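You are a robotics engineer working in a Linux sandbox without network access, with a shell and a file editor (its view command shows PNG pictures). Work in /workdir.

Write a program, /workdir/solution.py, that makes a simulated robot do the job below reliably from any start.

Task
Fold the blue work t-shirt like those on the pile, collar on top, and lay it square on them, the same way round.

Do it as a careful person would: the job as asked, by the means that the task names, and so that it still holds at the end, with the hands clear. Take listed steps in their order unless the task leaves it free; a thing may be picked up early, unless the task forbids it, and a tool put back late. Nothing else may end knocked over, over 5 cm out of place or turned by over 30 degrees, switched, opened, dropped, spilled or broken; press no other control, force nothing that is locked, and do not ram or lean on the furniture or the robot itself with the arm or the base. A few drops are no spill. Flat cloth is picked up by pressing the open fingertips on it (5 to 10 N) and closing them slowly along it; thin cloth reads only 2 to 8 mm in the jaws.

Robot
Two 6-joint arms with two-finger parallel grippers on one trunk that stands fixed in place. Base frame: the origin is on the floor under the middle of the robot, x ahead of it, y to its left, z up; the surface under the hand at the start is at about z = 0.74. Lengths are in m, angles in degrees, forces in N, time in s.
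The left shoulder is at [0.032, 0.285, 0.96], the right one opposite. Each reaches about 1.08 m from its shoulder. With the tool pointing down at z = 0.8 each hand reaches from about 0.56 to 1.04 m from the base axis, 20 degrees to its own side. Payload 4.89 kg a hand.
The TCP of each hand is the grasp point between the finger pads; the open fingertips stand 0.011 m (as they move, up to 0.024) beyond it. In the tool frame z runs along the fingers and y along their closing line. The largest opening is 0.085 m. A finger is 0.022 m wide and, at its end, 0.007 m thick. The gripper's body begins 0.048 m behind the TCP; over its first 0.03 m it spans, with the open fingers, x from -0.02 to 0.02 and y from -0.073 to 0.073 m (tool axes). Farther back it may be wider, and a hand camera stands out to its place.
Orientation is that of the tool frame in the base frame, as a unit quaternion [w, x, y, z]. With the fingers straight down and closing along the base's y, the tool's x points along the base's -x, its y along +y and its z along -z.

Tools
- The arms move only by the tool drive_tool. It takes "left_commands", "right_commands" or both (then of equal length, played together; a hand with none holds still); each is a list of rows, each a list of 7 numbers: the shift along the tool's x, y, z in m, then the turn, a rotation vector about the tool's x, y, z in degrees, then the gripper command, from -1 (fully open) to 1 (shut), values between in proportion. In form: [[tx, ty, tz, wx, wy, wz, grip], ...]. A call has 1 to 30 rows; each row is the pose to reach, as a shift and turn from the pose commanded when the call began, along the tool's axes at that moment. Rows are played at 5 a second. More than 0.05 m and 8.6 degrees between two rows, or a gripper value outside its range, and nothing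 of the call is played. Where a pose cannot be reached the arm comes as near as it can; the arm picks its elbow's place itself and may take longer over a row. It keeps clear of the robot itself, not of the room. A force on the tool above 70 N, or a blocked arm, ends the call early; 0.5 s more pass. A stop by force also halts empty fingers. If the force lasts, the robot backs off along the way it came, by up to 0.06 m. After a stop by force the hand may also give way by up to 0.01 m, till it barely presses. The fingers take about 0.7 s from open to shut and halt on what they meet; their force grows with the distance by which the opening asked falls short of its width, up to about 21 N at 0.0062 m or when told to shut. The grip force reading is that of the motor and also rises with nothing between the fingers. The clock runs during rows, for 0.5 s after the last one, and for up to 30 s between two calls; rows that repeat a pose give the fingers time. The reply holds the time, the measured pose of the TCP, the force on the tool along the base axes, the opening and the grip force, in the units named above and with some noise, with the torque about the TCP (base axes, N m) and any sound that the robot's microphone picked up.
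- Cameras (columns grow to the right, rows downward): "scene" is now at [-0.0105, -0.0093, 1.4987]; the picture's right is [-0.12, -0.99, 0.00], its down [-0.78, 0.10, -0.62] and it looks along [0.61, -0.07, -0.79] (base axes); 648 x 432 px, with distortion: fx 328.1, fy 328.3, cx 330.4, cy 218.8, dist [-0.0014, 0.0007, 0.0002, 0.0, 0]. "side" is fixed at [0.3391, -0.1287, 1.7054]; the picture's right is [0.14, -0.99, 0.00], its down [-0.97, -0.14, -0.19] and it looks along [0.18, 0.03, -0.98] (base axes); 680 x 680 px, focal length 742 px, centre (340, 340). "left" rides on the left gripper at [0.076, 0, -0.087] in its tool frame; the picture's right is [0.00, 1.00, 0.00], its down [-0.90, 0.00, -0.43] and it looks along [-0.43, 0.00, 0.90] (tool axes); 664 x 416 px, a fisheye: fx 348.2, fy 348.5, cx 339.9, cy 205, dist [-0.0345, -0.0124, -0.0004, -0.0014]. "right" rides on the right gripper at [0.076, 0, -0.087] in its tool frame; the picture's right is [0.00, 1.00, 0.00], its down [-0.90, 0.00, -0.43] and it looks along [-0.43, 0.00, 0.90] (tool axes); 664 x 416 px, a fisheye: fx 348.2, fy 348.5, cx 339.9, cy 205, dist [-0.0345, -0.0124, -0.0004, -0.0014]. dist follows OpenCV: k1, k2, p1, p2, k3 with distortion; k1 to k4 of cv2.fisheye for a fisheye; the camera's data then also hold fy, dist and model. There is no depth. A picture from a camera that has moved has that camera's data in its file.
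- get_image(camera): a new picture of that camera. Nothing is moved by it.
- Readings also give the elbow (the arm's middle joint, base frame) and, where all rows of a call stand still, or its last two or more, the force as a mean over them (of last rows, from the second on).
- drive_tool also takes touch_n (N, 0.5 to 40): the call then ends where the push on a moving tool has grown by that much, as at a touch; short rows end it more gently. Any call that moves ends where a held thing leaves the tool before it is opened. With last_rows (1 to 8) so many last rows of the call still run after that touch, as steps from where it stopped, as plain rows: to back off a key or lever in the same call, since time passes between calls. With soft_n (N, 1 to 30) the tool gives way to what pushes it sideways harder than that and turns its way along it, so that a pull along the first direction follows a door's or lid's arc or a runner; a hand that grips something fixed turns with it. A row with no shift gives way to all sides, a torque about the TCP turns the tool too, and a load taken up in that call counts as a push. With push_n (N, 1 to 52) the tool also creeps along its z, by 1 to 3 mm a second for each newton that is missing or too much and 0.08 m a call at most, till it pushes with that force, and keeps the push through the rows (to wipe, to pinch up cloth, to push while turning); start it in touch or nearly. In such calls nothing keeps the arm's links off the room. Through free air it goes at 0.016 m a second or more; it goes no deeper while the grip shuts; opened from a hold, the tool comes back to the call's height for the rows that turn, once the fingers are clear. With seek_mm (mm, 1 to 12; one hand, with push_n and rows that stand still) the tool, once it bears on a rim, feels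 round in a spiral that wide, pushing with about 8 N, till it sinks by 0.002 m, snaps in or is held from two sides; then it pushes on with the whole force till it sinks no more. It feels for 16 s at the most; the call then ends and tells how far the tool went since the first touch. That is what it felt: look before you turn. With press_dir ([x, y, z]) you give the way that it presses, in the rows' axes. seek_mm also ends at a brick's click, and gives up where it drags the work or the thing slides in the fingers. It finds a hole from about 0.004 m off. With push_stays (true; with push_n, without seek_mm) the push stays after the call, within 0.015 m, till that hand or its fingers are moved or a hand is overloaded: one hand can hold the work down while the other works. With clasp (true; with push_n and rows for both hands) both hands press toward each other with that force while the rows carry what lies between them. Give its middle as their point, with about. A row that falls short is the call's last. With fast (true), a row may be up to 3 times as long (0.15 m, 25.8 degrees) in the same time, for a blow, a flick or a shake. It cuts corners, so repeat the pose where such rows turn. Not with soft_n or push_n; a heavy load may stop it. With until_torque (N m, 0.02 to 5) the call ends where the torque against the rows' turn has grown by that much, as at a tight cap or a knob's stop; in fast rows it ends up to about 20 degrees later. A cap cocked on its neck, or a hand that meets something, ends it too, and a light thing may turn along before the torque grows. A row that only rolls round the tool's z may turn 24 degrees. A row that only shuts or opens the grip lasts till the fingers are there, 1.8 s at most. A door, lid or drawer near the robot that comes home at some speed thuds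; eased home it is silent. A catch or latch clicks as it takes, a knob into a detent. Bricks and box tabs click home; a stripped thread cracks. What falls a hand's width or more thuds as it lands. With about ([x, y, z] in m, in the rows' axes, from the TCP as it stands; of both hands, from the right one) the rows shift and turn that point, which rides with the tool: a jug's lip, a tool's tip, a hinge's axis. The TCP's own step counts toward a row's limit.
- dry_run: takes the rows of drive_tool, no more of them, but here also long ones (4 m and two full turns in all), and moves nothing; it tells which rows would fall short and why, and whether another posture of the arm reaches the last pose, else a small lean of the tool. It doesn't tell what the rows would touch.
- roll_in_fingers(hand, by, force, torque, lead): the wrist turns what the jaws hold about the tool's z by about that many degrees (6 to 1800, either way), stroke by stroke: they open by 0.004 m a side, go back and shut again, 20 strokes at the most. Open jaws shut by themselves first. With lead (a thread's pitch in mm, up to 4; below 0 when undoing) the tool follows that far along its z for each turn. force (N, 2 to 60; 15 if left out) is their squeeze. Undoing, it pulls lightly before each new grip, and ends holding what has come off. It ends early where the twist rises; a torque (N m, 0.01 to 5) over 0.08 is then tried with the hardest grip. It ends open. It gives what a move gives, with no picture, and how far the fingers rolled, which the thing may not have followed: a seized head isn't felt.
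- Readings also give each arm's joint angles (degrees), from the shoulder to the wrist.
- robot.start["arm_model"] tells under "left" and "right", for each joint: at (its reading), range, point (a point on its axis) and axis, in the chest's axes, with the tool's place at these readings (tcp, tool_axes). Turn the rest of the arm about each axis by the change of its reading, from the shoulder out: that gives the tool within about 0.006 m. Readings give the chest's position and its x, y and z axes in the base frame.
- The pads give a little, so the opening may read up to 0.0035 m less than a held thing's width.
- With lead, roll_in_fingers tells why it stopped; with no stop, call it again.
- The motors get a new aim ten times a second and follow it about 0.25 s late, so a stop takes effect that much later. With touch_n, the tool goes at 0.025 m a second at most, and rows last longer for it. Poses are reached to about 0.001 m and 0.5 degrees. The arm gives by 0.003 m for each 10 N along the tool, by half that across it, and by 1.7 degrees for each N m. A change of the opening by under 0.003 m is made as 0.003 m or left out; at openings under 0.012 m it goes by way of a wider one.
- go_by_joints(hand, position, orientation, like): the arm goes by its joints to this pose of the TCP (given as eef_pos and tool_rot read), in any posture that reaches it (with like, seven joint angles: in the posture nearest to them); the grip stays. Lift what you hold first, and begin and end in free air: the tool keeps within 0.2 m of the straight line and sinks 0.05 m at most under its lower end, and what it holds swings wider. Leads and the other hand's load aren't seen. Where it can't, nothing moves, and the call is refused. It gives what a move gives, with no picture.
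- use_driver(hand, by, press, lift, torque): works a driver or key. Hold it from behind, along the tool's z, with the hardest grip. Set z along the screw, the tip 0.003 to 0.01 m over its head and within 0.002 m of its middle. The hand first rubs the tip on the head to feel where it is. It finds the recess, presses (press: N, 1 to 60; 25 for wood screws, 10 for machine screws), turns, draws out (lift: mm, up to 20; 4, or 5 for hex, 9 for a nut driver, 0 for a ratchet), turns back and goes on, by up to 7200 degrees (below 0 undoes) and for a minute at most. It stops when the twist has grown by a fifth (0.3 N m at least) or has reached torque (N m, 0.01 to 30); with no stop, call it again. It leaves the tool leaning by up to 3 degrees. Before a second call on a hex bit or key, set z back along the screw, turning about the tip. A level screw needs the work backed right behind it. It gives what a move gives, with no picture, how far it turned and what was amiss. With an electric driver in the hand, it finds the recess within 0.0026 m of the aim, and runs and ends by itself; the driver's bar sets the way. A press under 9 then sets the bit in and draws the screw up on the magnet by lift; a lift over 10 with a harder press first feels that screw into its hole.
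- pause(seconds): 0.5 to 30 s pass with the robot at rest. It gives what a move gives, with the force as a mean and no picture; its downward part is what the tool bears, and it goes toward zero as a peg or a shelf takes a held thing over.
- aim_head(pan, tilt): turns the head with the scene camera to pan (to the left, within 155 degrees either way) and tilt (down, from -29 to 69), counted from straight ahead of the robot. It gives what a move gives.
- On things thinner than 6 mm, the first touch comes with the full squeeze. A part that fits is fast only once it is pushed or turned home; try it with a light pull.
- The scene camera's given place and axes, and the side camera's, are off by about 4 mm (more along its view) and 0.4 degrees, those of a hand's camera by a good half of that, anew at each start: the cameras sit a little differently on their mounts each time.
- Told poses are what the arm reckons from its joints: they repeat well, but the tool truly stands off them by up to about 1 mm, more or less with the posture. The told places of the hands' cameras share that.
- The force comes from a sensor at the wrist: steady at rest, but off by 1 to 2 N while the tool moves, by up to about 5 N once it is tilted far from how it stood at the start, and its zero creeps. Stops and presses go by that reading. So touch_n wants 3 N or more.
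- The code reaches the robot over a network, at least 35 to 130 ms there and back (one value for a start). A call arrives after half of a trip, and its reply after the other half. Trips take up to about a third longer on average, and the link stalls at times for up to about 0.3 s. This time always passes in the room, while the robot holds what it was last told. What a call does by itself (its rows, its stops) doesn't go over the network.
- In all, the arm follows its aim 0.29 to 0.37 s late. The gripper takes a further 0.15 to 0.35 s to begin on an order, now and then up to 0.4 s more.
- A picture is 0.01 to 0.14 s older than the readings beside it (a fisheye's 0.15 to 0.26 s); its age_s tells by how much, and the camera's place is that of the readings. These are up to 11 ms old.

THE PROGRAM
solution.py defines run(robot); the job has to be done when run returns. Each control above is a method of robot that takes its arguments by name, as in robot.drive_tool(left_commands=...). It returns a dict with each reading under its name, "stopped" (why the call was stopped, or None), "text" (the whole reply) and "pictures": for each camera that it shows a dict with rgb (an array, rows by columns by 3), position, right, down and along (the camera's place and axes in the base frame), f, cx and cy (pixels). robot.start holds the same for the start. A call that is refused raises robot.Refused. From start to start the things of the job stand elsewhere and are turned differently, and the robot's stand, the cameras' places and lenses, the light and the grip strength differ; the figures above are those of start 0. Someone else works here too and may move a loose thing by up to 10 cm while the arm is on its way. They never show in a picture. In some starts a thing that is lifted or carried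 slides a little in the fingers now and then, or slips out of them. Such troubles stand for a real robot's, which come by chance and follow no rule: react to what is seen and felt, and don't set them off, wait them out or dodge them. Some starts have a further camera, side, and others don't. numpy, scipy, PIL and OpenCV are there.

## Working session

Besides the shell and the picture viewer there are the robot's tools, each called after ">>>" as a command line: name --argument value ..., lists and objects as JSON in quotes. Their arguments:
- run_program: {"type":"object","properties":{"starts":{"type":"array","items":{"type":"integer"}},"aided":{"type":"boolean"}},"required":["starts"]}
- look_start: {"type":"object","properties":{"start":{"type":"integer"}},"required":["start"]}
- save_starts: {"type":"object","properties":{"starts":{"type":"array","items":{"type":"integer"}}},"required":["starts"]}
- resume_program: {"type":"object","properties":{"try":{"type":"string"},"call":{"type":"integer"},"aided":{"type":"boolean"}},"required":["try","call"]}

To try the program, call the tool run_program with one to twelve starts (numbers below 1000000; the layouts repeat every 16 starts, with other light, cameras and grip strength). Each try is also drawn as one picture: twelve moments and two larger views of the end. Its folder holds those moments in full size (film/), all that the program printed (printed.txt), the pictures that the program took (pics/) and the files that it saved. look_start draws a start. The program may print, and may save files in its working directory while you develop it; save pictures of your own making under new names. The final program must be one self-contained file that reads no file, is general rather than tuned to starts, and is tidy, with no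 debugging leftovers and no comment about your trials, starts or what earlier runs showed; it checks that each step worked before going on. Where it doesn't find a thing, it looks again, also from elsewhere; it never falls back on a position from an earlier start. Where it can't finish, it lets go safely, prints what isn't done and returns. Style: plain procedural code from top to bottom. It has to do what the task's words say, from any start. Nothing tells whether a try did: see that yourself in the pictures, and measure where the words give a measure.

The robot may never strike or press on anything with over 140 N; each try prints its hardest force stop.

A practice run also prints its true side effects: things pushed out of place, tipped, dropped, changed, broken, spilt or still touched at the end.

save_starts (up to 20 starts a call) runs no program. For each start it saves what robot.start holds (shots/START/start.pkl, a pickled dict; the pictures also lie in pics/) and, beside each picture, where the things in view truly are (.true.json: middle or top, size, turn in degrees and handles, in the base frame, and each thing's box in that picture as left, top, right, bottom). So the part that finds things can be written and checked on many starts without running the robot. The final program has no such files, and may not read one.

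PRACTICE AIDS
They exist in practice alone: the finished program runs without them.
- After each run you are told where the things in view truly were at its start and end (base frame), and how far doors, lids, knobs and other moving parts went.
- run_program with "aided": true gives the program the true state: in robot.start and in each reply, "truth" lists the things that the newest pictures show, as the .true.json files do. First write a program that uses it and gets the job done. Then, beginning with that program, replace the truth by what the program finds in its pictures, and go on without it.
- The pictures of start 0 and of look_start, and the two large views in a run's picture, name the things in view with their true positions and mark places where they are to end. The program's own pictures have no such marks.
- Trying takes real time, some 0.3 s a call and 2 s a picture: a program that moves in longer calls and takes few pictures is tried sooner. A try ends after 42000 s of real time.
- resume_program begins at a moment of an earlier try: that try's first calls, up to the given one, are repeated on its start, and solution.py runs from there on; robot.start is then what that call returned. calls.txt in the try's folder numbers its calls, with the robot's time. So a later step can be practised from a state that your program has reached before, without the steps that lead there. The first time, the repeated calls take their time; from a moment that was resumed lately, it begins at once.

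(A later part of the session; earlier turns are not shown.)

```bash
cd /workdir; grep -v "^   pic" runs/018_start9/log.txt | cut -c1-250; grep "   pic" runs/018_start9/log.txt | tr '\n' ' '; ls runs/018_start9 | grep ^d0
```

```text
pile goal [0.607, -0.468, -4.39]
t=214.3 n=3 real=1 | l [0.707 0.5   1.01 ] F[-0.2, 0.3, 0.3] w=0.0853 | r [ 0.708 -0.09   1.01 ] F[-0.1, 0.0, 0.1] w=0.0847
   truth right [[0.581, 0.426, 0.742], [0.852, 0.398, 0.753], [0.742, -0.138, 0.748], [0.451, -0.102, 0.741]] [0.794, -0.256, 0.742] 0.77 0.763
   truth left [[0.581, 0.426, 0.742], [0.852, 0.398, 0.753], [0.742, -0.138, 0.748], [0.451, -0.102, 0.741]] [0.794, -0.256, 0.742] 0.77 0.763
far edge [0.95, 0.054] 89.436 0.142
side [0.799, -0.272, 88.299] guess [0.787, -0.28, 90.0] faults [0.647, 0.519, 0.43, -0.142] face False
t=217.4 n=6 real=2 | l [0.577 0.424 0.882] F[-0.2, 0.2, 0.2] w=0.0452 | r [ 0.438 -0.082  0.881] F[0.2, -0.1, 0.4] w=0.0449
   truth right [[0.581, 0.426, 0.742], [0.852, 0.398, 0.753], [0.742, -0.138, 0.748], [0.451, -0.102, 0.741]] [0.794, -0.256, 0.742] 0.77 0.763
   truth left [[0.581, 0.426, 0.742], [0.852, 0.398, 0.753], [0.742, -0.138, 0.748], [0.451, -0.102, 0.741]] [0.794, -0.256, 0.742] 0.77 0.763
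target right [0.438, -0.081] [1.0, -0.03] 0.04 -> [0.439, -0.083] [0.996, 0.088]
target left [0.576, 0.425] [0.686, -0.728] 0.04 -> [0.577, 0.425] [0.701, -0.713]
t=219.3 n=5 real=10 | l [0.596 0.405 0.766] F[-2.0, -0.2, 7.9] w=0.0303 | r [ 0.459 -0.082  0.766] F[-1.2, -1.0, 8.1] w=0.0299
t=220.9 n=5 real=25 | l [0.611 0.405 0.766] F[-3.8, 0.7, 12.1] w=0.0031 | r [ 0.473 -0.081  0.766] F[-3.8, 0.4, 12.9] w=0.0031
t=223.1 n=7 real=31 | l [0.413 0.417 0.772] F[-0.1, -0.3, 0.0] w=0.0031 | r [ 0.276 -0.081  0.772] F[0.7, 0.3, 0.2] w=0.0027
   truth scene [[0.41, 0.433, 0.741], [0.661, 0.411, 0.754], [0.557, -0.122, 0.748], [0.274, -0.1, 0.758]] [0.611, -0.238, 0.742] 0.76 0.763
far fold [0.773, 0.069] 90.804 fit [0.601, -0.266, 88.299] flap 0.061 0.194
t=228.8 n=18 real=53 | l [0.512 0.418 0.783] F[-0.5, -0.2, 1.2] w=0.0027 | r [ 0.624 -0.078  0.783] F[-1.2, -0.7, -0.1] w=0.0027
   truth scene [[0.486, 0.437, 0.751], [0.661, 0.411, 0.754], [0.557, -0.121, 0.746], [0.616, -0.098, 0.771]] [0.611, -0.238, 0.742] 0.58 0.778
near fold [0.468, 0.078] 89.45 short 0.005 -0.003
   truth left [[0.486, 0.437, 0.751], [0.661, 0.411, 0.754], [0.557, -0.121, 0.746], [0.616, -0.098, 0.771]] [0.611, -0.238, 0.742] 0.58 0.778
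   truth right [[0.486, 0.437, 0.751], [0.661, 0.411, 0.754], [0.557, -0.121, 0.746], [0.616, -0.098, 0.771]] [0.611, -0.238, 0.742] 0.58 0.778
t=230.4 n=3 real=20 | l [0.542 0.419 0.776] F[-1.0, -0.2, 1.0] w=0.0031 | r [ 0.679 -0.075  0.776] F[-1.8, -0.8, -0.2] w=0.0027
t=232.7 n=8 real=27 | l [0.596 0.419 0.834] F[-0.5, -0.2, 0.7] w=0.0299 | r [ 0.733 -0.074  0.833] F[-0.7, -0.8, -0.6] w=0.0299
t=234.9 n=5 real=2 | l [0.628 0.386 1.01 ] F[-0.8, 0.7, 0.6] w=0.0853 | r [ 0.635 -0.107  1.01 ] F[-0.5, 0.0, 0.4] w=0.0853
   truth right [[0.529, 0.434, 0.764], [0.661, 0.411, 0.753], [0.562, -0.119, 0.746], [0.677, -0.09, 0.762]] [0.612, -0.237, 0.742] 0.54 0.772
   truth left [[0.529, 0.434, 0.764], [0.661, 0.411, 0.753], [0.562, -0.119, 0.746], [0.677, -0.09, 0.762]] [0.612, -0.237, 0.742] 0.54 0.772
strip side 1 [(0.07, 0.161), (0.12, 0.155), (0.16, 0.155), (0.21, 0.154), (0.25, 0.153), (0.3, 0.153), (0.54, 0.156), (0.58, 0.155), (0.62, 0.152)]
strip side -1 [(0.07, -0.131), (0.12, -0.129), (0.16, -0.13), (0.21, -0.129), (0.25, -0.13), (0.5, -0.133), (0.54, -0.133), (0.58, -0.134), (0.62, -0.135)]
strip [0.623, -0.253, 90.342] length 0.684 width 0.285
chest plans [(-0.69, 0.06, 'left'), (-0.68, 0.1, 'left'), (-0.71, 0.14, 'left'), (-0.59, 0.18, 'left'), (-0.6, 0.22, 'left'), (-0.47, 0.26, 'left'), (-0.15, 0.3, 'left'), (0.0, 0.34, 'left'), (-0.19, 0.38, 'left'), (-0.41, 0.02, 'right'), (-0.28, 0.0
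t=240.3 n=11 real=4 | l [ 0.501 -0.233  0.884] F[-0.9, 0.8, 0.5] w=0.0452 | r [ 0.75  -0.23   0.884] F[-0.5, -0.1, -0.2] w=0.0452
   truth left [[0.529, 0.434, 0.764], [0.661, 0.411, 0.753], [0.562, -0.119, 0.746], [0.677, -0.09, 0.762]] [0.612, -0.237, 0.742] 0.54 0.772
   truth right [[0.529, 0.434, 0.764], [0.661, 0.411, 0.753], [0.562, -0.119, 0.746], [0.677, -0.09, 0.762]] [0.612, -0.237, 0.742] 0.54 0.772
target left [0.499, -0.232] [-0.006, 1.0] 0 -> [0.499, -0.225] [-0.006, 1.0]
target right [0.746, -0.23] [-0.006, 1.0] 0 -> [0.746, -0.229] [-0.006, 1.0]
t=242.1 n=5 real=14 | l [ 0.5   -0.206  0.767] F[-2.9, 0.8, 10.7] w=0.0326 | r [ 0.75  -0.209  0.767] F[-1.7, -0.7, 6.7] w=0.0323
t=244.4 n=5 real=49 | l [ 0.5   -0.19   0.768] F[-0.5, -0.9, 16.8] w=0.0044 | r [ 0.75  -0.194  0.768] F[-1.1, -1.4, 10.7] w=0.0068
chest [0.623, -0.192] 0.305 pull 0.34
t=252.1 n=30 real=128 | l [0.495 0.004 0.884] F[0.2, 0.5, -0.1] w=0.0027 | r [ 0.752 -0.     0.884] F[-1.0, 0.0, 0.0] w=0.0037
t=253.4 n=3 real=19 | l [0.494 0.04  0.798] F[0.8, 0.4, 1.2] w=0.0027 | r [0.753 0.031 0.8  ] F[-1.5, -0.3, 0.8] w=0.0037
   truth scene [[0.54, 0.097, 0.762], [0.66, 0.079, 0.753], [0.661, -0.069, 0.748], [0.472, -0.109, 0.75]] [0.609, 0.018, 0.794] 0.28 0.812
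waist fold -0.023 [] more 0.04
   truth scene [[0.54, 0.097, 0.762], [0.66, 0.079, 0.753], [0.661, -0.069, 0.748], [0.472, -0.109, 0.75]] [0.609, 0.018, 0.794] 0.28 0.812
   truth left [[0.54, 0.097, 0.762], [0.66, 0.079, 0.753], [0.661, -0.069, 0.748], [0.472, -0.109, 0.75]] [0.609, 0.018, 0.794] 0.28 0.812
   truth right [[0.54, 0.097, 0.762], [0.66, 0.079, 0.753], [0.661, -0.069, 0.748], [0.472, -0.109, 0.75]] [0.609, 0.018, 0.794] 0.28 0.812
t=256.6 n=3 real=26 | l [0.494 0.08  0.786] F[1.1, -0.6, 0.5] w=0.0027 | r [0.749 0.076 0.787] F[-1.5, 0.0, -0.2] w=0.0037
t=259.7 n=8 real=31 | l [0.494 0.146 0.841] F[-0.6, 0.8, -0.1] w=0.0299 | r [0.744 0.138 0.84 ] F[-0.8, 0.8, 0.0] w=0.0303
t=262.5 n=10 real=2 | l [0.494 0.146 0.841] F[0.1, 0.4, 0.6] w=0.0299 | r [ 0.42  -0.399  1.048] F[0.0, 0.3, 0.2] w=0.0452
t=265.0 n=9 real=2 | l [ 0.622 -0.143  1.119] F[-0.4, 0.8, -0.2] w=0.0847 | r [ 0.42  -0.4    1.049] F[-0.4, 0.2, 0.1] w=0.0452
   truth left [[0.54, 0.115, 0.759], [0.657, 0.096, 0.746], [0.661, -0.052, 0.749], [0.471, -0.091, 0.751]] [0.614, 0.111, 0.748] 0.28 0.78
packet [0.615, -0.047, 89.435] [0.622, -0.052, 90.342] length 0.341 width 0.298
t=266.6 n=4 real=1 | l [ 0.622 -0.143  1.12 ] F[-0.2, 0.5, -0.1] w=0.0847 | r [ 0.445 -0.52   1.14 ] F[-0.3, 0.5, -0.1] w=0.0853
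   truth right [[0.54, 0.115, 0.759], [0.657, 0.096, 0.746], [0.661, -0.052, 0.749], [0.471, -0.091, 0.751]] [0.614, 0.111, 0.748] 0.28 0.78
pile seen [0.613, -0.566, -14.876] 0.265 [([0.607, -0.564, 0.769], -14.0), ([0.622, -0.558, 0.749], -17.0)]
t=269.7 n=10 real=2 | l [ 0.622 -0.143  1.12 ] F[-0.2, 0.5, 0.1] w=0.0847 | r [ 0.564 -0.751  0.824] F[-0.3, 0.1, 0.5] w=0.0802
t=272.8 n=12 real=4 | l [ 0.622 -0.143  1.12 ] F[-0.2, 0.4, -0.2] w=0.0847 | r [ 0.605 -0.62   0.758] F[-0.6, -1.7, 0.5] w=0.0802
t=274.4 n=5 real=1 | l [ 0.622 -0.143  1.119] F[-0.8, 0.7, -0.3] w=0.0847 | r [ 0.603 -0.66   0.912] F[-0.3, -0.2, -0.2] w=0.0802
t=276.9 n=9 real=2 | l [ 0.622 -0.143  1.12 ] F[-0.8, 0.2, 0.1] w=0.0847 | r [ 0.443 -0.456  1.14 ] F[0.1, -0.4, 0.2] w=0.0853
   truth right [[0.54, 0.115, 0.759], [0.657, 0.096, 0.746], [0.661, -0.052, 0.749], [0.471, -0.091, 0.751]] [0.614, 0.111, 0.748] 0.28 0.78
pile seen [0.615, -0.467, -2.773] 0.262 [([0.608, -0.467, 0.769], -2.0), ([0.625, -0.472, 0.749], -5.0)]
   >> stops so far: 1, the hardest at 99 N / stopped in row 8 (left hand): the force on the tool passed its limit at 99 N (the readings are from after the stop) (hand on the other arm); the commanded pose is now the measured one
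t=279.6 n=11 real=2 | l [0.554 0.012 0.979] F[0.3, -0.4, 0.9] w=0.0449 | r [ 0.615 -0.15   0.996] F[-0.2, -0.6, -0.4] w=0.0452
TROUBLE the shirt was not laid on the pile
   truth scene [[0.54, 0.115, 0.759], [0.657, 0.096, 0.746], [0.661, -0.052, 0.749], [0.471, -0.091, 0.751]] [0.614, 0.111, 0.748] 0.28 0.78
   >> stops so far: 1, the hardest at 99 N
t=283.5 n=9 real=2 | l [0.422 0.62  1.05 ] F[-0.5, 0.1, 0.3] w=0.0449 | r [ 0.42  -0.399  1.05 ] F[-0.3, 0.1, 0.1] w=0.0452
   pic 1 right    pic 2 left    pic 3 right    pic 4 left    pic 5 scene    pic 6 scene    pic 7 left    pic 8 right    pic 9 right    pic 10 left    pic 11 left    pic 12 right    pic 13 scene    pic 14 scene    pic 15 left    pic 16 right    pic 17 left    pic 18 right    pic 19 right    pic 20 scene d001_flat.png
d002_pulled.png
d003_rolled.png
d004_left_near.png
d005_right_near.png
d006_strip.png
d007_chest.png
d008_head_chest.png
d009_side_chest.png
d010_left_chest.png
d011_right_chest.png
d012_packet.png
d013_head_trouble.png
d014_side_trouble.png
```

```bash
cd /workdir && ls dev && wc -l dev/*.py && cat dev/core.py
```

```text
core.py
e1.py
e2.py
e3.py
e4.py
e5.py
e6.py
e7.py
e8.py
e9.py
exp.py
fold.py
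grip.py
lib.py
shape.py
spread.py
survey.py
   401 dev/core.py
     9 dev/e1.py
    17 dev/e2.py
    19 dev/e3.py
    32 dev/e4.py
    33 dev/e5.py
    68 dev/e6.py
   204 dev/e7.py
    45 dev/e8.py
    37 dev/e9.py
    51 dev/exp.py
   271 dev/fold.py
   166 dev/grip.py
   357 dev/lib.py
   100 dev/shape.py
   260 dev/spread.py
    80 dev/survey.py
  2150 total
import time, pickle  #dbg
from itertools import islice, product

import numpy as np
import cv2
from scipy import ndimage
from scipy.spatial.transform import Rotation

HANDS = ("left", "right")
OTHER = {"left": "right", "right": "left"}
OUT = {"left": 1.0, "right": -1.0}
UP = np.array([0.0, 0.0, 1.0])
TABLE = 0.74
UPPER, FORE, OFFSET, WRIST, TOOL = 0.425, 0.392, 0.127, 0.1, 0.242
FOOT = {"left": np.array([0.06, 0.42, 0.96]), "right": np.array([0.06, -0.42, 0.96])}
CELL = 0.003
GRID = np.stack(np.meshgrid(np.arange(0.1, 1.6, CELL), np.arange(-1.4, 1.3, CELL), indexing="ij"), -1)
S = {}


class Trouble(Exception):
    pass


def note(*a):  #dbg
    with open("log.txt", "a") as f:  #dbg
        print(*[np.round(x, 3).tolist() if isinstance(x, (np.ndarray, float)) else x for x in a], file=f)  #dbg


def save(name, im):  #dbg
    S["n"] = S.get("n", 0) + 1  #dbg
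    cv2.imwrite(f"d{S['n']:03d}_{name}.png", im)  #dbg


# ---------------------------------------------------------------- geometry

def unit(v):
    v = np.asarray(v, float)
    return v / (np.linalg.norm(v) + 1e-12)


def heading(deg):
    return np.array([np.cos(np.radians(deg)), np.sin(np.radians(deg))])


def bearing(v):
    return float(np.degrees(np.arctan2(v[1], v[0])))


def wrap(deg, period=360.0):
    return (deg + period / 2) % period - period / 2


def leftward(v):
    return np.array([-v[1], v[0]])


def at(xy, z):
    return np.array([xy[0], xy[1], z])


def turned(axis, deg):
    return Rotation.from_rotvec(unit(axis) * np.radians(deg)).as_matrix()


def down(yaw=0.0, tilt=0.0):
    """Tool pointing down, jaws closing across the heading yaw, fingers tilted toward that heading."""
    return turned(UP, yaw) @ turned([0, -1, 0], tilt) @ np.diag([-1.0, 1.0, -1.0])


def posture(hand, p, R):
    """Joint places of an arm for a tool pose; span is the distance from shoulder to wrist."""
    wrist = np.asarray(p) - TOOL * R[:, 2]
    d = wrist - FOOT[hand]
    pan = np.arctan2(d[1], d[0]) + OUT[hand] * np.arcsin(OFFSET / max(np.hypot(d[0], d[1]), OFFSET))
    ahead = np.array([np.cos(pan), np.sin(pan), 0.0])
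    across = np.cross(UP, ahead)
    link = unit(np.cross(R[:, 2], across))
    cuff = wrist - WRIST * link
    r, h = (cuff - FOOT[hand]) @ ahead, cuff[2] - FOOT[hand][2]
    span = np.hypot(r, h)
    rise = np.arctan2(h, r) + np.arccos(np.clip((UPPER ** 2 + span ** 2 - FORE ** 2) / (2 * UPPER * span), -1, 1))
    roll = np.degrees(np.arctan2(-R[:, 0] @ np.cross(link, R[:, 2]), -R[:, 0] @ link))
    return {"span": span, "roll": roll, "wrist": wrist, "cuff": cuff, "inward": -OUT[hand] * across,
            "elbow": FOOT[hand] + UPPER * (np.cos(rise) * ahead + np.sin(rise) * UP)}


def reaches(hand, p, R, floor=TABLE, most=0.803):
    a = posture(hand, p, R)
    if not (0.175 <= a["span"] <= most and abs(a["roll"]) < 168):
        return False
    bench = S["bench"]
    for end, radius in [(end, r) for *ends, r in limbs(hand, p, R, 0.045)[4:10] for end in ends]:
        if (end[2] - radius < floor + 0.006 or end[0] + radius > bench.get("back", 9) - 0.02
                or end[1] - radius < bench.get("right", -9) or np.hypot(end[0], end[1]) - radius < 0.08):
            return False
    return True


def leaned(hand, p, R, limit=90, floor=TABLE, wish=0):
    """R leaned away from the arm's foot just as far as it takes to reach p; None where p is out of reach."""
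    axis = np.cross(at(np.asarray(p) - FOOT[hand], 0), UP)
    for angle in sorted(range(-30, limit + 1, 2), key=lambda a: abs(a - wish)):
        if reaches(hand, p, turned(axis, angle) @ R, floor):
            return turned(axis, angle) @ R
    return None


def fingertip(width):
    """How far the fingertips stand beyond the TCP at this opening."""
    return np.sqrt(0.0572 ** 2 - (width / 2 - 0.0049) ** 2) - 0.0326


def limbs(hand, p, R, width):
    """The arm as capsules (end, end, radius), the four of the fingers first."""
    a = posture(hand, p, R)
    side, foot, elbow, cuff = a["inward"], FOOT[hand], a["elbow"], a["cuff"]
    half, z = width / 2, R[:, 2]
    parts = []
    for y in (R[:, 1], -R[:, 1]):
        parts += [(p + y * (half + 0.004) + z * (fingertip(width) - 0.006), p + y * (half + 0.008) - z * 0.02, 0.015),
                  (p + y * (half + 0.015) - z * 0.03, p + y * (half / 2 + 0.03) - z * 0.08, 0.024)]
    return parts + [(p - z * 0.07, p - z * 0.1, 0.035), (p - z * 0.095, p - z * 0.095 + R[:, 0] * 0.08, 0.026),
                    (a["wrist"] - z * 0.02, p - z * 0.09, 0.052), (cuff, a["wrist"], 0.06),
                    (cuff - side * OFFSET, cuff + side * 0.02, 0.058), (elbow, cuff - side * OFFSET, 0.058),
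                    (elbow + side * 0.16, elbow, 0.075), (foot + side * 0.138, elbow + side * 0.131, 0.066),
                    (foot, foot + side * 0.17, 0.075), (foot - UP * 0.15, foot, 0.08)]


def beads(parts):
    """Capsules as rows of spheres: x, y, z, radius."""
    return np.array([[*(a + (b - a) * s), r] for a, b, r in parts
                     for s in np.linspace(0, 1, int(np.linalg.norm(b - a) / (0.6 * r)) + 2)])


def gap(a, b):
    return float((np.linalg.norm(a[:, None, :3] - b[None, :, :3], axis=-1) - a[:, None, 3] - b[None, :, 3]).min())


def clearance(poses, width=0.045):  #dbg
    return gap(*(beads(limbs(h, *poses[h][:2], width)) for h in HANDS))  #dbg


def best_pair(options, width, before):
    """Of each hand's options (cost, place, turn) the cheapest two that keep the arms apart, also at the poses before them, or None."""
    arms = {}
    for pair in sorted(product(*(range(len(options[h])) for h in HANDS)), key=lambda ks: sum(options[h][k][0] for h, k in zip(HANDS, ks))):
        for h, k in zip(HANDS, pair):
            if (h, k) not in arms:
                arms[h, k] = [beads(limbs(h, *one, width)) for one in (options[h][k][1:], before(h, *options[h][k][1:]))]
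        if all(gap(*both) > 0.02 for both in zip(*(arms[key] for key in zip(HANDS, pair)))):
            return {h: options[h][k][1:] for h, k in zip(HANDS, pair)}
    return None


# ---------------------------------------------------------------- motion

def pose(hand):
    w, x, y, z = S["now"][hand + "_tool_rot"]
    return np.array(S["now"][hand + "_eef_pos"], float), Rotation.from_quat([x, y, z, w]).as_matrix()


def yaw_of(R):
    return bearing(R[:, 1]) - 90


def fingertips(hand):
    p, R = pose(hand)
    return p + R[:, 2] * fingertip(0.0)


def opening(hand):
    return S["now"][hand + "_grip_width"]


def holds(hand):
    return S["jaw"][hand] == 0 and opening(hand) > 0.0012


def take(reply):
    if "left_eef_pos" in reply:
        S["now"] = reply
    return reply


def play(paths, **options):
    """Play rows of (position, rotation, opening) for one or both hands; returns why it stopped, if it did."""
    count = len(next(iter(paths.values())))
    for first in range(0, count, 30):
        commands = {}
        for hand, path in paths.items():
            p0, R0 = pose(hand)
            commands[hand + "_commands"], last = [], np.zeros(3)
            for p, R, S["jaw"][hand] in path[first:first + 30]:
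                spin = Rotation.from_matrix(R0.T @ R).as_rotvec(degrees=True)
                last = spin - 360 * unit(spin) * (np.linalg.norm(spin - last) > 180)
                commands[hand + "_commands"].append([float(v) for v in (*R0.T @ (p - p0), *last, np.clip(1 - 2 * S["jaw"][hand] / 0.085, -1, 1))])
        t0 = time.time()  #dbg
        r = take(S["robot"].drive_tool(**commands, **options))
        extra = [l for l in r["text"].split("\n") if l and not l.startswith(("left_", "right_", "time_s", "chest", "head", "left joints", "right joints", "truth"))]  #dbg
        if extra: note("   >>", " / ".join(extra)[:300])  #dbg
        note(f"t={r['time_s']:.1f} n={min(30, count - first)} real={time.time() - t0:.0f}", *[f"| {h[0]} {np.round(r[h+'_eef_pos'],3)} F{r[h+'_wrist_force']} w={r[h+'_grip_width']}" for h in HANDS])  #dbg
        if r["stopped"]:
            return r["stopped"]
        if any(np.linalg.norm(pose(h)[0] - paths[h][first:first + 30][-1][0]) > 0.015 for h in paths):
            return "fell short"
    return None


def rows(ways, step):
    """Rows from the present poses through waypoints (position, rotation[, opening]), the hands in step."""
    last = {h: pose(h) for h in ways}
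    width = dict(S["jaw"])
    paths = {h: [] for h in ways}
    for k in range(len(next(iter(ways.values())))):
        legs, count = {}, 1
        for h, way in ways.items():
            (p0, R0), (p, R) = last[h], way[k][:2]
            width[h] = way[k][2] if len(way[k]) > 2 else width[h]
            spin = Rotation.from_matrix(R0.T @ R).as_rotvec()
            rolls = [posture(h, p0 + (p - p0) * s, R0 @ Rotation.from_rotvec(spin * s).as_matrix())["roll"] for s in (0, 0.5, 1)]
            if abs(rolls[1] - (rolls[0] + rolls[2]) / 2) > 130:
                spin -= 2 * np.pi * unit(spin)
            count = max(count, int(np.ceil(max(np.linalg.norm(p - p0) / step, np.degrees(np.linalg.norm(spin)) / max(7.8, 170 * step)))))
            legs[h], last[h] = (p0, R0, p, spin), (p, R)
        for h, (p0, R0, p, spin) in legs.items():
            paths[h] += [(p0 + (p - p0) * s, R0 @ Rotation.from_rotvec(spin * s).as_matrix(), width[h])
                         for s in np.arange(1, count + 1) / count]
    return paths


def move(ways, step=0.045, rest=0, **options):
    """Go through the waypoints in rows of this length and wait there for some rows; returns why it stopped, if it did."""
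    paths = {h: path + path[-1:] * rest for h, path in rows(ways, step).items()}
    why = play(paths, **options, **({"fast": True} if step > 0.046 else {}))
    if why in ("fell short",) or (why and "left the tool" in why):
        why = play(rows({h: way[-1:] for h, way in ways.items()}, min(step, 0.045)), **options)
    return why


def spot(hand, p, yaw=0.0, wish=0):
    """A pose at p with the tool as upright as the arm's reach allows, drawn in where p is too far."""
    p = np.asarray(p, float)
    for _ in range(60):
        R = leaned(hand, p, down(yaw), wish=wish)
        if R is not None:
            return p, R
        p = p + 0.01 * unit(FOOT[hand] + [0.45, 0, 0] - p)
    raise Trouble("a place is out of reach")


def carrying(tips, turns, toward, wish=0, floor=TABLE, last=None):
    """Poses that bring both shut hands' fingertips to these points, coming from the last ones, or None.

    The tools keep these turns but for a lean toward a direction, as near the wish as reach and room allow."""
    toward, options = at(toward, 0), {}
    for h in HANDS:
        if np.linalg.norm(tips[h] - FOOT[h]) > 1.14:
            return None
        leans = [(abs(tip - wish) + abs(bank), turned(np.cross(UP, toward), tip) @ turned(toward, bank) @ turns[h])
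                 for tip, bank in product(range(-60, 61, 10), repeat=2)]
        leans = [(cost + (0.5 * np.degrees(np.arccos(min(R[:, 2] @ last[h][1][:, 2], 1))) if last else 0), tips[h] - R[:, 2] * fingertip(0.0), R) for cost, R in leans]
        options[h] = list(islice((o for o in sorted(leans, key=lambda o: o[0]) if o[2][2, 2] < -0.3 and reaches(h, *o[1:], floor)), 20))
    return best_pair(options, 0.03, lambda h, p, R: ((p + last[h][0]) / 2, Rotation.from_matrix([R, last[h][1]]).mean().as_matrix()) if last else (p, R))


def carry(stations, step=0.045, rest=0):
    """Take both hands through stations, each given as for carrying; returns whether they got there and still hold the cloth."""
    route = [{h: pose(h) for h in HANDS}]
    for station in stations:
        route.append(carrying(*station, last=route[-1]) or carrying(*station))
        if route[-1] is None:
            raise Trouble("a place is out of reach")
    return not move({h: [poses[h] for poses in route[1:]] for h in HANDS}, step, rest) and all(holds(h) for h in HANDS)


def set_jaws(hands, width):
    return play({h: [(*pose(h), width)] for h in hands})


# ---------------------------------------------------------------- pictures

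def project(pic, points):
    d = (points - np.asarray(pic["position"])).astype(np.float32)
    x, y, z = (d @ np.asarray(pic[k], np.float32) for k in ("right", "down", "along"))
    k = pic.get("dist")
    if pic.get("model") == "fisheye":
        r = np.hypot(x, y) + 1e-9
        t = np.arctan2(r, z)
        s = t * np.polyval([k[3], k[2], k[1], k[0], 1], t * t) / r
        u, v, ok = x * s, y * s, t < 0.98
    else:
        u, v = x / np.maximum(z, 0.02), y / np.maximum(z, 0.02)
        r2 = u * u + v * v
        ok = (z > 0.02) & (r2 < 4)
        if k is not None:
            s = np.polyval([k[4], k[1], k[0], 1], r2)
            u, v = u * s + 2 * k[2] * u * v + k[3] * (r2 + 2 * u * u), v * s + k[2] * (r2 + 2 * v * v) + 2 * k[3] * u * v
    u, v = u * pic["f"] + pic["cx"], v * pic.get("fy", pic["f"]) + pic["cy"]
    height, width = pic["rgb"].shape[:2]
    return u, v, ok & (u >= 1) & (v >= 1) & (u <= width - 2) & (v <= height - 2)


def rays(pic, u, v):
    x, y = (u - pic["cx"]) / pic["f"], (v - pic["cy"]) / pic.get("fy", pic["f"])
    z = np.ones_like(x)
    if pic.get("model") == "fisheye":
        k, t = pic["dist"], np.linspace(0, 1.4, 200)
        r = np.hypot(x, y) + 1e-9
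        t = np.interp(r, t * np.polyval([k[3], k[2], k[1], k[0], 1], t * t), t)
        x, y, z = x / r * np.sin(t), y / r * np.sin(t), np.cos(t)
    d = np.stack([x, y, z], -1) @ np.array([pic["right"], pic["down"], pic["along"]])
    return d / np.linalg.norm(d, axis=-1, keepdims=True)


def behind_arms(pic, camera):
    """The pixels that show the robot's own arms."""
    height, width = pic["rgb"].shape[:2]
    d = rays(pic, *np.meshgrid(np.arange(1.5, width, 4), np.arange(1.5, height, 4))).astype(np.float32)
    hit = np.zeros(d.shape[:2], bool)
    for hand in HANDS:
        parts = limbs(hand, *pose(hand), opening(hand))
        for bead in beads(parts[:5] if hand == camera else parts):
            c = (bead[:3] - pic["position"]).astype(np.float32)
            hit |= d @ c > np.sqrt(max(c @ c - bead[3] ** 2, 0))
    return cv2.resize(hit.astype(np.uint8), (width, height), interpolation=cv2.INTER_NEAREST) > 0


def picture(camera, reply=None):
    """A picture with its blue cloth, the yellow and white of the print on it, and the arms marked."""
    reply = reply or take(S["robot"].get_image(camera=camera))
    for t in reply.get("truth", []):  #dbg
        if t["name"].startswith("blue"): S["truth"] = t; note("   truth", camera, t.get("own_corners"), t.get("neck"), t.get("lies_open"), t.get("top_z"))  #dbg
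    S["piletruth"] = [(t["centre"], t["yaw"] + 90) for t in reply.get("truth", []) if t["name"].startswith("folded")]  #dbg
    pic = dict(reply["pictures"][camera])
    tone = np.log(cv2.GaussianBlur(pic["rgb"].astype(np.float32), (0, 0), 0.9) + 4)
    blue, green = tone[..., 2] - tone[..., 1], tone[..., 1] - tone[..., 0]
    cloth = ((blue - 0.6 * green > 0.08) & (blue > 0.11)).astype(np.uint8)
    pic["arms"] = behind_arms(pic, camera).astype(np.uint8)
    pic["cloth"] = ndimage.binary_fill_holes(cv2.morphologyEx(cloth, cv2.MORPH_OPEN, np.ones((3, 3), np.uint8))).astype(np.uint8)
    if camera != "side": S["pk"] = S.get("pk", 0) + 1; pickle.dump({"now": {k: v for k, v in S["now"].items() if k not in ("pictures", "truth", "text")}, "camera": camera, "pile": S["pile"], "bench": S["bench"], "truth": S.get("truth"), "pos": pic["position"]}, open(f"p{S['pk']:03d}_{camera}.pkl", "wb")); note("   pic", S["pk"], camera)  #dbg
    pic["tone"] = np.stack([tone[..., 1], green, blue], -1)
    return pic


def head_picture(point):
    d = np.asarray(point, float) - S["eye"]
    tilt = np.clip(np.degrees(np.arctan2(-d[2], np.hypot(d[0], d[1]))), -25, 68)
    if np.hypot(bearing(d) - S["gaze"][0], tilt - S["gaze"][1]) > 4:
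        S["gaze"] = (bearing(d), float(tilt))
        take(S["robot"].aim_head(pan=S["gaze"][0], tilt=S["gaze"][1]))
    return picture("scene")


def level(xy, z):
    return np.concatenate([xy, np.full(xy.shape[:-1] + (1,), z)], -1)


def lookup(pic, points):
    """For a sheet of points in the room: where the picture shows cloth, where it shows anything, and the tones."""
    u, v, ok = project(pic, points)
    u, v = u.astype(np.float32), v.astype(np.float32)
    seen = ok & (cv2.remap(pic["arms"] * 255, u, v, cv2.INTER_LINEAR) == 0)
    cloth = seen & (cv2.remap(pic["cloth"] * 255, u, v, cv2.INTER_LINEAR) > 127)
    return cloth, seen, cv2.remap(pic["tone"], u, v, cv2.INTER_LINEAR)


def blobs(mask, least):
    """The filled patches of a mask with at least so many cells, largest first."""
    labels, count = ndimage.label(ndimage.binary_fill_holes(mask))
    sizes = np.bincount(labels.ravel(), minlength=count + 1)
    return [labels == k for k in np.argsort(-sizes) if k and sizes[k] >= least]


def grown(mask, cells):
    return cv2.dilate(mask.astype(np.uint8), cv2.getStructuringElement(cv2.MORPH_ELLIPSE, (2 * cells + 1,) * 2)) > 0


def cell_of(xy):
    return tuple(np.clip(np.round((np.asarray(xy)[:2] - GRID[0, 0]) / CELL).astype(int), 0, np.array(GRID.shape[:2]) - 1))


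def begin(robot):
    S.clear()
    S.update(robot=robot, now=robot.start, gaze=(999.0, 999.0), bench={}, pile=None)
    S["jaw"] = {h: opening(h) if opening(h) > 0.015 else 0.0 for h in HANDS}
    S["eye"] = np.array([-0.03, 0.0, 1.48])


def topview(name, pic, marks=(), lines=(), z=TABLE + 0.004, other=None):  #dbg
    im, best = np.zeros(GRID.shape[:2] + (3,), "u1"), np.full(GRID.shape[:2], 99.0)  #dbg
    for q in [pic] + [other] * (other is not None):  #dbg
        u, v, ok = project(q, level(GRID, z))  #dbg
        u[~ok] = -9  #dbg
        cost = np.linalg.norm(level(GRID, z) - q["position"], axis=-1) + 100 * ~ok + 5 * cv2.remap(q["arms"], u.astype("f4"), v.astype("f4"), cv2.INTER_NEAREST)  #dbg
        im[cost < best] = cv2.remap(q["rgb"][..., ::-1].copy(), u.astype("f4"), v.astype("f4"), cv2.INTER_LINEAR)[cost < best]  #dbg
        best = np.minimum(best, cost)  #dbg
    for m in marks: cv2.circle(im, tuple(int(x) for x in cell_of(m)[::-1]), 3, (0, 0, 255), 1)  #dbg
    for l in lines: cv2.polylines(im, [np.array([cell_of(m)[::-1] for m in l], np.int32)], True, (0, 255, 255), 1)  #dbg
    save(name, im[:400, 130:830][::-1, ::-1])  #dbg
```

```bash
cd /workdir && cat dev/grip.py dev/exp.py
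```

```text
# ---------------------------------------------------------------- taking hold of cloth

ANY_TIP = 0.1


def left_end(pile):
    return placed([FOLDED_WIDTH / 2, 0], pile)[1] + FOLDED_LENGTH / 2 * abs(heading(pile[2])[1])


def work_y(span):
    """Where along the bench something so wide lies clear of the pile and best in reach of both hands."""
    return float(max(min(0.0, S["bench"]["left"] - 0.1 - span / 2), left_end(S["pile"]) + 0.04 + span / 2))


def on_pile(xy):
    """The places on the bench that the pile covers or hides from the head."""
    d, axis = xy - S["pile"][:2], heading(S["pile"][2])
    return (np.abs(d @ axis - 0.03) < FOLDED_LENGTH / 2 + 0.06) & (np.abs(d @ leftward(axis) + 0.02) < FOLDED_WIDTH / 2 + 0.05)


def on_bench(xy):
    bench = S["bench"]
    return (xy[..., 0] > bench["front"] - 0.1) & (xy[..., 0] < bench["back"] + 0.2) & (xy[..., 1] < bench["left"] + 0.05) & ~on_pile(xy)


def shirt_in(pic):
    """The shirt's patch on the bench (or None), the cells that the picture shows, and their tones."""
    cloth, seen, tone = lookup(pic, level(GRID, TABLE + 0.004))
    free = on_bench(GRID)
    found = blobs(cloth & free, 0.004 / CELL ** 2)
    return (found[0] if found else None), seen & free, tone


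def see_shirt(near):
    """The shirt on the bench as the head sees it."""
    for y in (near[1], near[1] + 0.4, near[1] - 0.4):
        pic = head_picture([near[0], y, TABLE])
        shirt, seen, tone = shirt_in(pic)
        if shirt is not None:
            S["dbgpic"] = pic  #dbg
            S["shirt"] = GRID[shirt].mean(0)
            return shirt, seen, tone
    raise Trouble("the shirt is not in sight")


def farthest(points, way, depth=0.012):
    along = points @ way
    return points[(along > along.max() - depth) & (np.linalg.norm(points - points[along.argmax()], axis=1) < 0.04)].mean(0)


def touching(xy, R, width, up):
    """The TCP's place when the lowest point of the fingertips is so far above the bench at xy."""
    return at(xy, TABLE + up + 0.011 * abs(R[2, 0])) - R[:, 2] * fingertip(width)


def grasps(hand, xy, yaw, leeway):
    """The ways in which a hand can put both fingertips on the bench at xy, the jaws closing about across yaw."""
    pan, found = bearing(xy - FOOT[hand][:2]), []
    pan += np.clip(wrap(yaw_of(pose(hand)[1]) - pan), -45, 45)
    for turn in range(-leeway, leeway + 1, 15):
        for tilt in range(-40, 41, 10):
            R = down(pan + wrap(yaw + turn - pan, 180), tilt)
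            if xy[0] - 0.03 * abs(R[0, 1]) > S["bench"]["front"] + 0.005 and all(reaches(hand, touching(xy, R, 0.04, up), R) for up in (0, 0.12)):
                found.append((abs(turn) + 1.2 * abs(tilt), touching(xy, R, 0.04, 0.03), R))
    return found


def grasp_turns(targets, leeway, ways=None):
    """Places and turns of the tools for the targets (point, inward) at which the arms keep apart, or None."""
    places = {h: np.maximum(target[0], [S["bench"]["front"] + 0.018, -9]) for h, target in targets.items()}
    options = {h: [(0, *pose(h))] for h in HANDS}
    for h, inner in toward_other(places).items():
        options[h] = grasps(h, places[h] + 0.018 * inner, bearing(ways[h]) + 90 if ways else bearing(targets[h][1]), leeway)
    poses = best_pair(options, 0.045, lambda h, p, R: (p + 0.09 * UP * (h in targets), R))
    return poses and {h: (places[h], poses[h][1]) for h in targets}


def hover(goals, up=0.12):
    """Bring open hands above their goals (place, turn), first rising clear of the cloth."""
    ways = {}
    for h, (xy, R) in goals.items():
        p0, R0 = pose(h)
        ways[h] = [(at(p0, max(p0[2], TABLE + 0.12)), R0, 0.045), (touching(xy, R, 0.045, up), R, 0.045)]
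    return move(ways, step=0.08, rest=1)


def toward_other(places):
    """For two hands at work close together, the way from each to the other; else nothing."""
    near = len(places) == 2 and np.linalg.norm(places["left"] - places["right"]) < 0.3
    return {h: unit(places[OTHER[h]] - places[h])[:2] if near else np.zeros(2) for h in places}


def pinch(goals, width, inner, raised=0.0):
    """Press the open fingertips on the cloth and close them along the bench; a finger on a hand's inner side stays in place."""
    if move({h: [(touching(xy, R, width, up + raised), R, width) for up in (0.04, 0.008, 0.002, -0.001)] for h, (xy, R) in goals.items()}):
        return
    parts = (0.75, 0.5, 0.25, 0.0, 0.0) if any(inner[h].any() for h in goals) else (0.6, 0.0)
    if play({h: [(touching(xy + inner[h] * width * (1 - s) / 2, R, s * width, raised - 0.001 * (s > 0)), R, s * width) for s in parts] for h, (xy, R) in goals.items()}):
        set_jaws(goals, 0.0)


def close_look(hand, point, inward, corner):
    """Where the hand's camera finds an edge or a corner that was seen from afar: (point, inward) or None."""
    pic = picture(hand)
    steps = np.arange(-0.12, 0.12, 0.0015)
    area = point + np.stack(np.meshgrid(steps, steps, indexing="ij"), -1)
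    found = corner and blobs(lookup(pic, level(area, TABLE + 0.004))[0] & (np.linalg.norm(area - point, axis=-1) < corner + 0.02), 150)
    if found:
        points = area[found[0]]
        end = farthest(points, -inward, 0.004)
        if np.linalg.norm(end - point) < corner:
            return end, unit(points[np.linalg.norm(points - end, axis=1) < 0.035].mean(0) - end)
    if 0 < corner < ANY_TIP:
        return None
    ends = edge_scan(pic, between(*(point + 0.06 * inward + s * leftward(inward) for s in (-0.012, 0.012)), 7), -inward, reach=0.11)
    return (np.median(ends, 0), inward) if len(ends) > 2 else None


def take_hold(targets, leeway=90, width=0.04, inset=0.014, ways=None, raised=0.0):
    """Pinch with each hand its target (point on the outline, inward, search radius for a corner or 0 for an edge).

    The jaws close along the edge, or else along the hand's way, which makes the pinch a hinge."""
    for deeper in (0.0, 0.004, 0.008):
        goals = grasp_turns(targets, leeway, ways)
        if not goals:
            note("no grasp", targets)  #dbg
            return False
        let_go(targets)
        if hover(goals):
            return False
        found = {h: close_look(h, *target) for h, target in targets.items()}
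        for h in targets: note("target", h, *targets[h], "->", *(found[h] or ()))  #dbg
        if not all(found.values()):
            return False
        for h, (point, inward) in found.items():
            depth = inset / max(inward @ ways[h], 0.7) if ways else inset + 0.004 * (targets[h][2] > 0)
            found[h] = (point + inward * (depth + deeper), inward)
        goals = grasp_turns(found, leeway, ways)
        if not goals:
            return False
        pinch(goals, width, ways or toward_other({h: xy for h, (xy, _) in goals.items()}), raised)
        targets = {h: target for h, target in targets.items() if not holds(h)}
        if not targets:
            return True
    return False


def let_go(hands):
    if any(S["jaw"][h] < 0.02 for h in hands):
        set_jaws(hands, 0.045)


def withdraw(hands):
    """Open, rise clear of the cloth and go aside."""
    let_go(hands)
    move({h: [(at(pose(h)[0], max(pose(h)[0][2], TABLE + 0.16)), pose(h)[1]), park(h)] for h in hands}, step=0.08)


def look_along(fit, stations, width, height=0.27, turn=0):
    """The hands' pictures from above the shirt, so far down from its top, looking toward the collar."""
    let_go(stations)
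    move({h: [(at(pose(h)[0], max(pose(h)[0][2], TABLE + 0.12)), pose(h)[1]),
              (*spot(h, at(placed(place, fit), TABLE + height), fit[2] + 180 + turn), width)] for h, place in stations.items()}, step=0.08, rest=1)
    return {h: picture(h) for h in stations}



def settings():
    S.update(lays=0, tried=[], until=400, first="right", taut=4.0, drag=0.14, drop=0.1, width=0.282, length=0.366, pull=0.008, lean=55, under=0.02)
    S.update({"near width": 0.03, "near inset": 0.02, "near arc": 0.6, "near tip": 30, "near sweep": 0.04,
              "chest side": 0.02, "chest width": 0.032, "chest inset": 0.02, "chest tip": 20, "chest arc": 0.7, "chest sweep": 0.05,
              "last width": 0.05, "last inset": 0.017, "last raised": 0.003, "last tip": -10, "last up": 0.012, "last sweep": 0.0})


def finish(*laid):
    strip = fold_near_side(*laid)
    if strip is None:
        raise Trouble("the sides were not folded")
    strip, whole, shoulders = inspect_strip(strip)
    packet = fold_chest(strip, shoulders)
    if packet is None:
        raise Trouble("the chest was not folded")
    packet, length = inspect_packet(packet)
    home = S["pile"] = measure_pile(S["pile"])
    goal = pile_in_reach(home)
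    if goal[1] > home[1]:
        slide_pile(goal, 0)
    if not lay_on_pile(packet, length, whole):
        raise Trouble("the shirt was not laid on the pile")
    withdraw(["left"])
    save("onpile", above_pile(S["pile"])["rgb"][..., ::-1])
    if goal[1] > home[1]:
        slide_pile(home, 25)
    withdraw(HANDS)
    watch("end", at(home, TABLE))


def run(robot):
    begin(robot)
    settings()
    try:
        if robot.start["time_s"] > 100:
            S.update(side=True, pile=np.array([0.607, -0.568, -16.39]), bench={'front': 0.355, 'back': 1.153, 'left': 0.739, 'right': -0.992}, shirt=np.array([0.7, 0.05]))
            S["goal"] = pile_in_reach(S["pile"])
            note("pile goal", S["goal"])
            finish(*inspect_side(np.array([0.787, -0.28, 90.0]))[:4])
        else:
            S["shirt"] = survey()
            S["goal"] = pile_in_reach(S["pile"])
            note("pile goal", S["goal"])
            finish(*spread_out())
    except Trouble as trouble:
        note("TROUBLE", trouble)
        print(trouble)
        watch("trouble", at(S["shirt"], TABLE))
        withdraw(HANDS)
```

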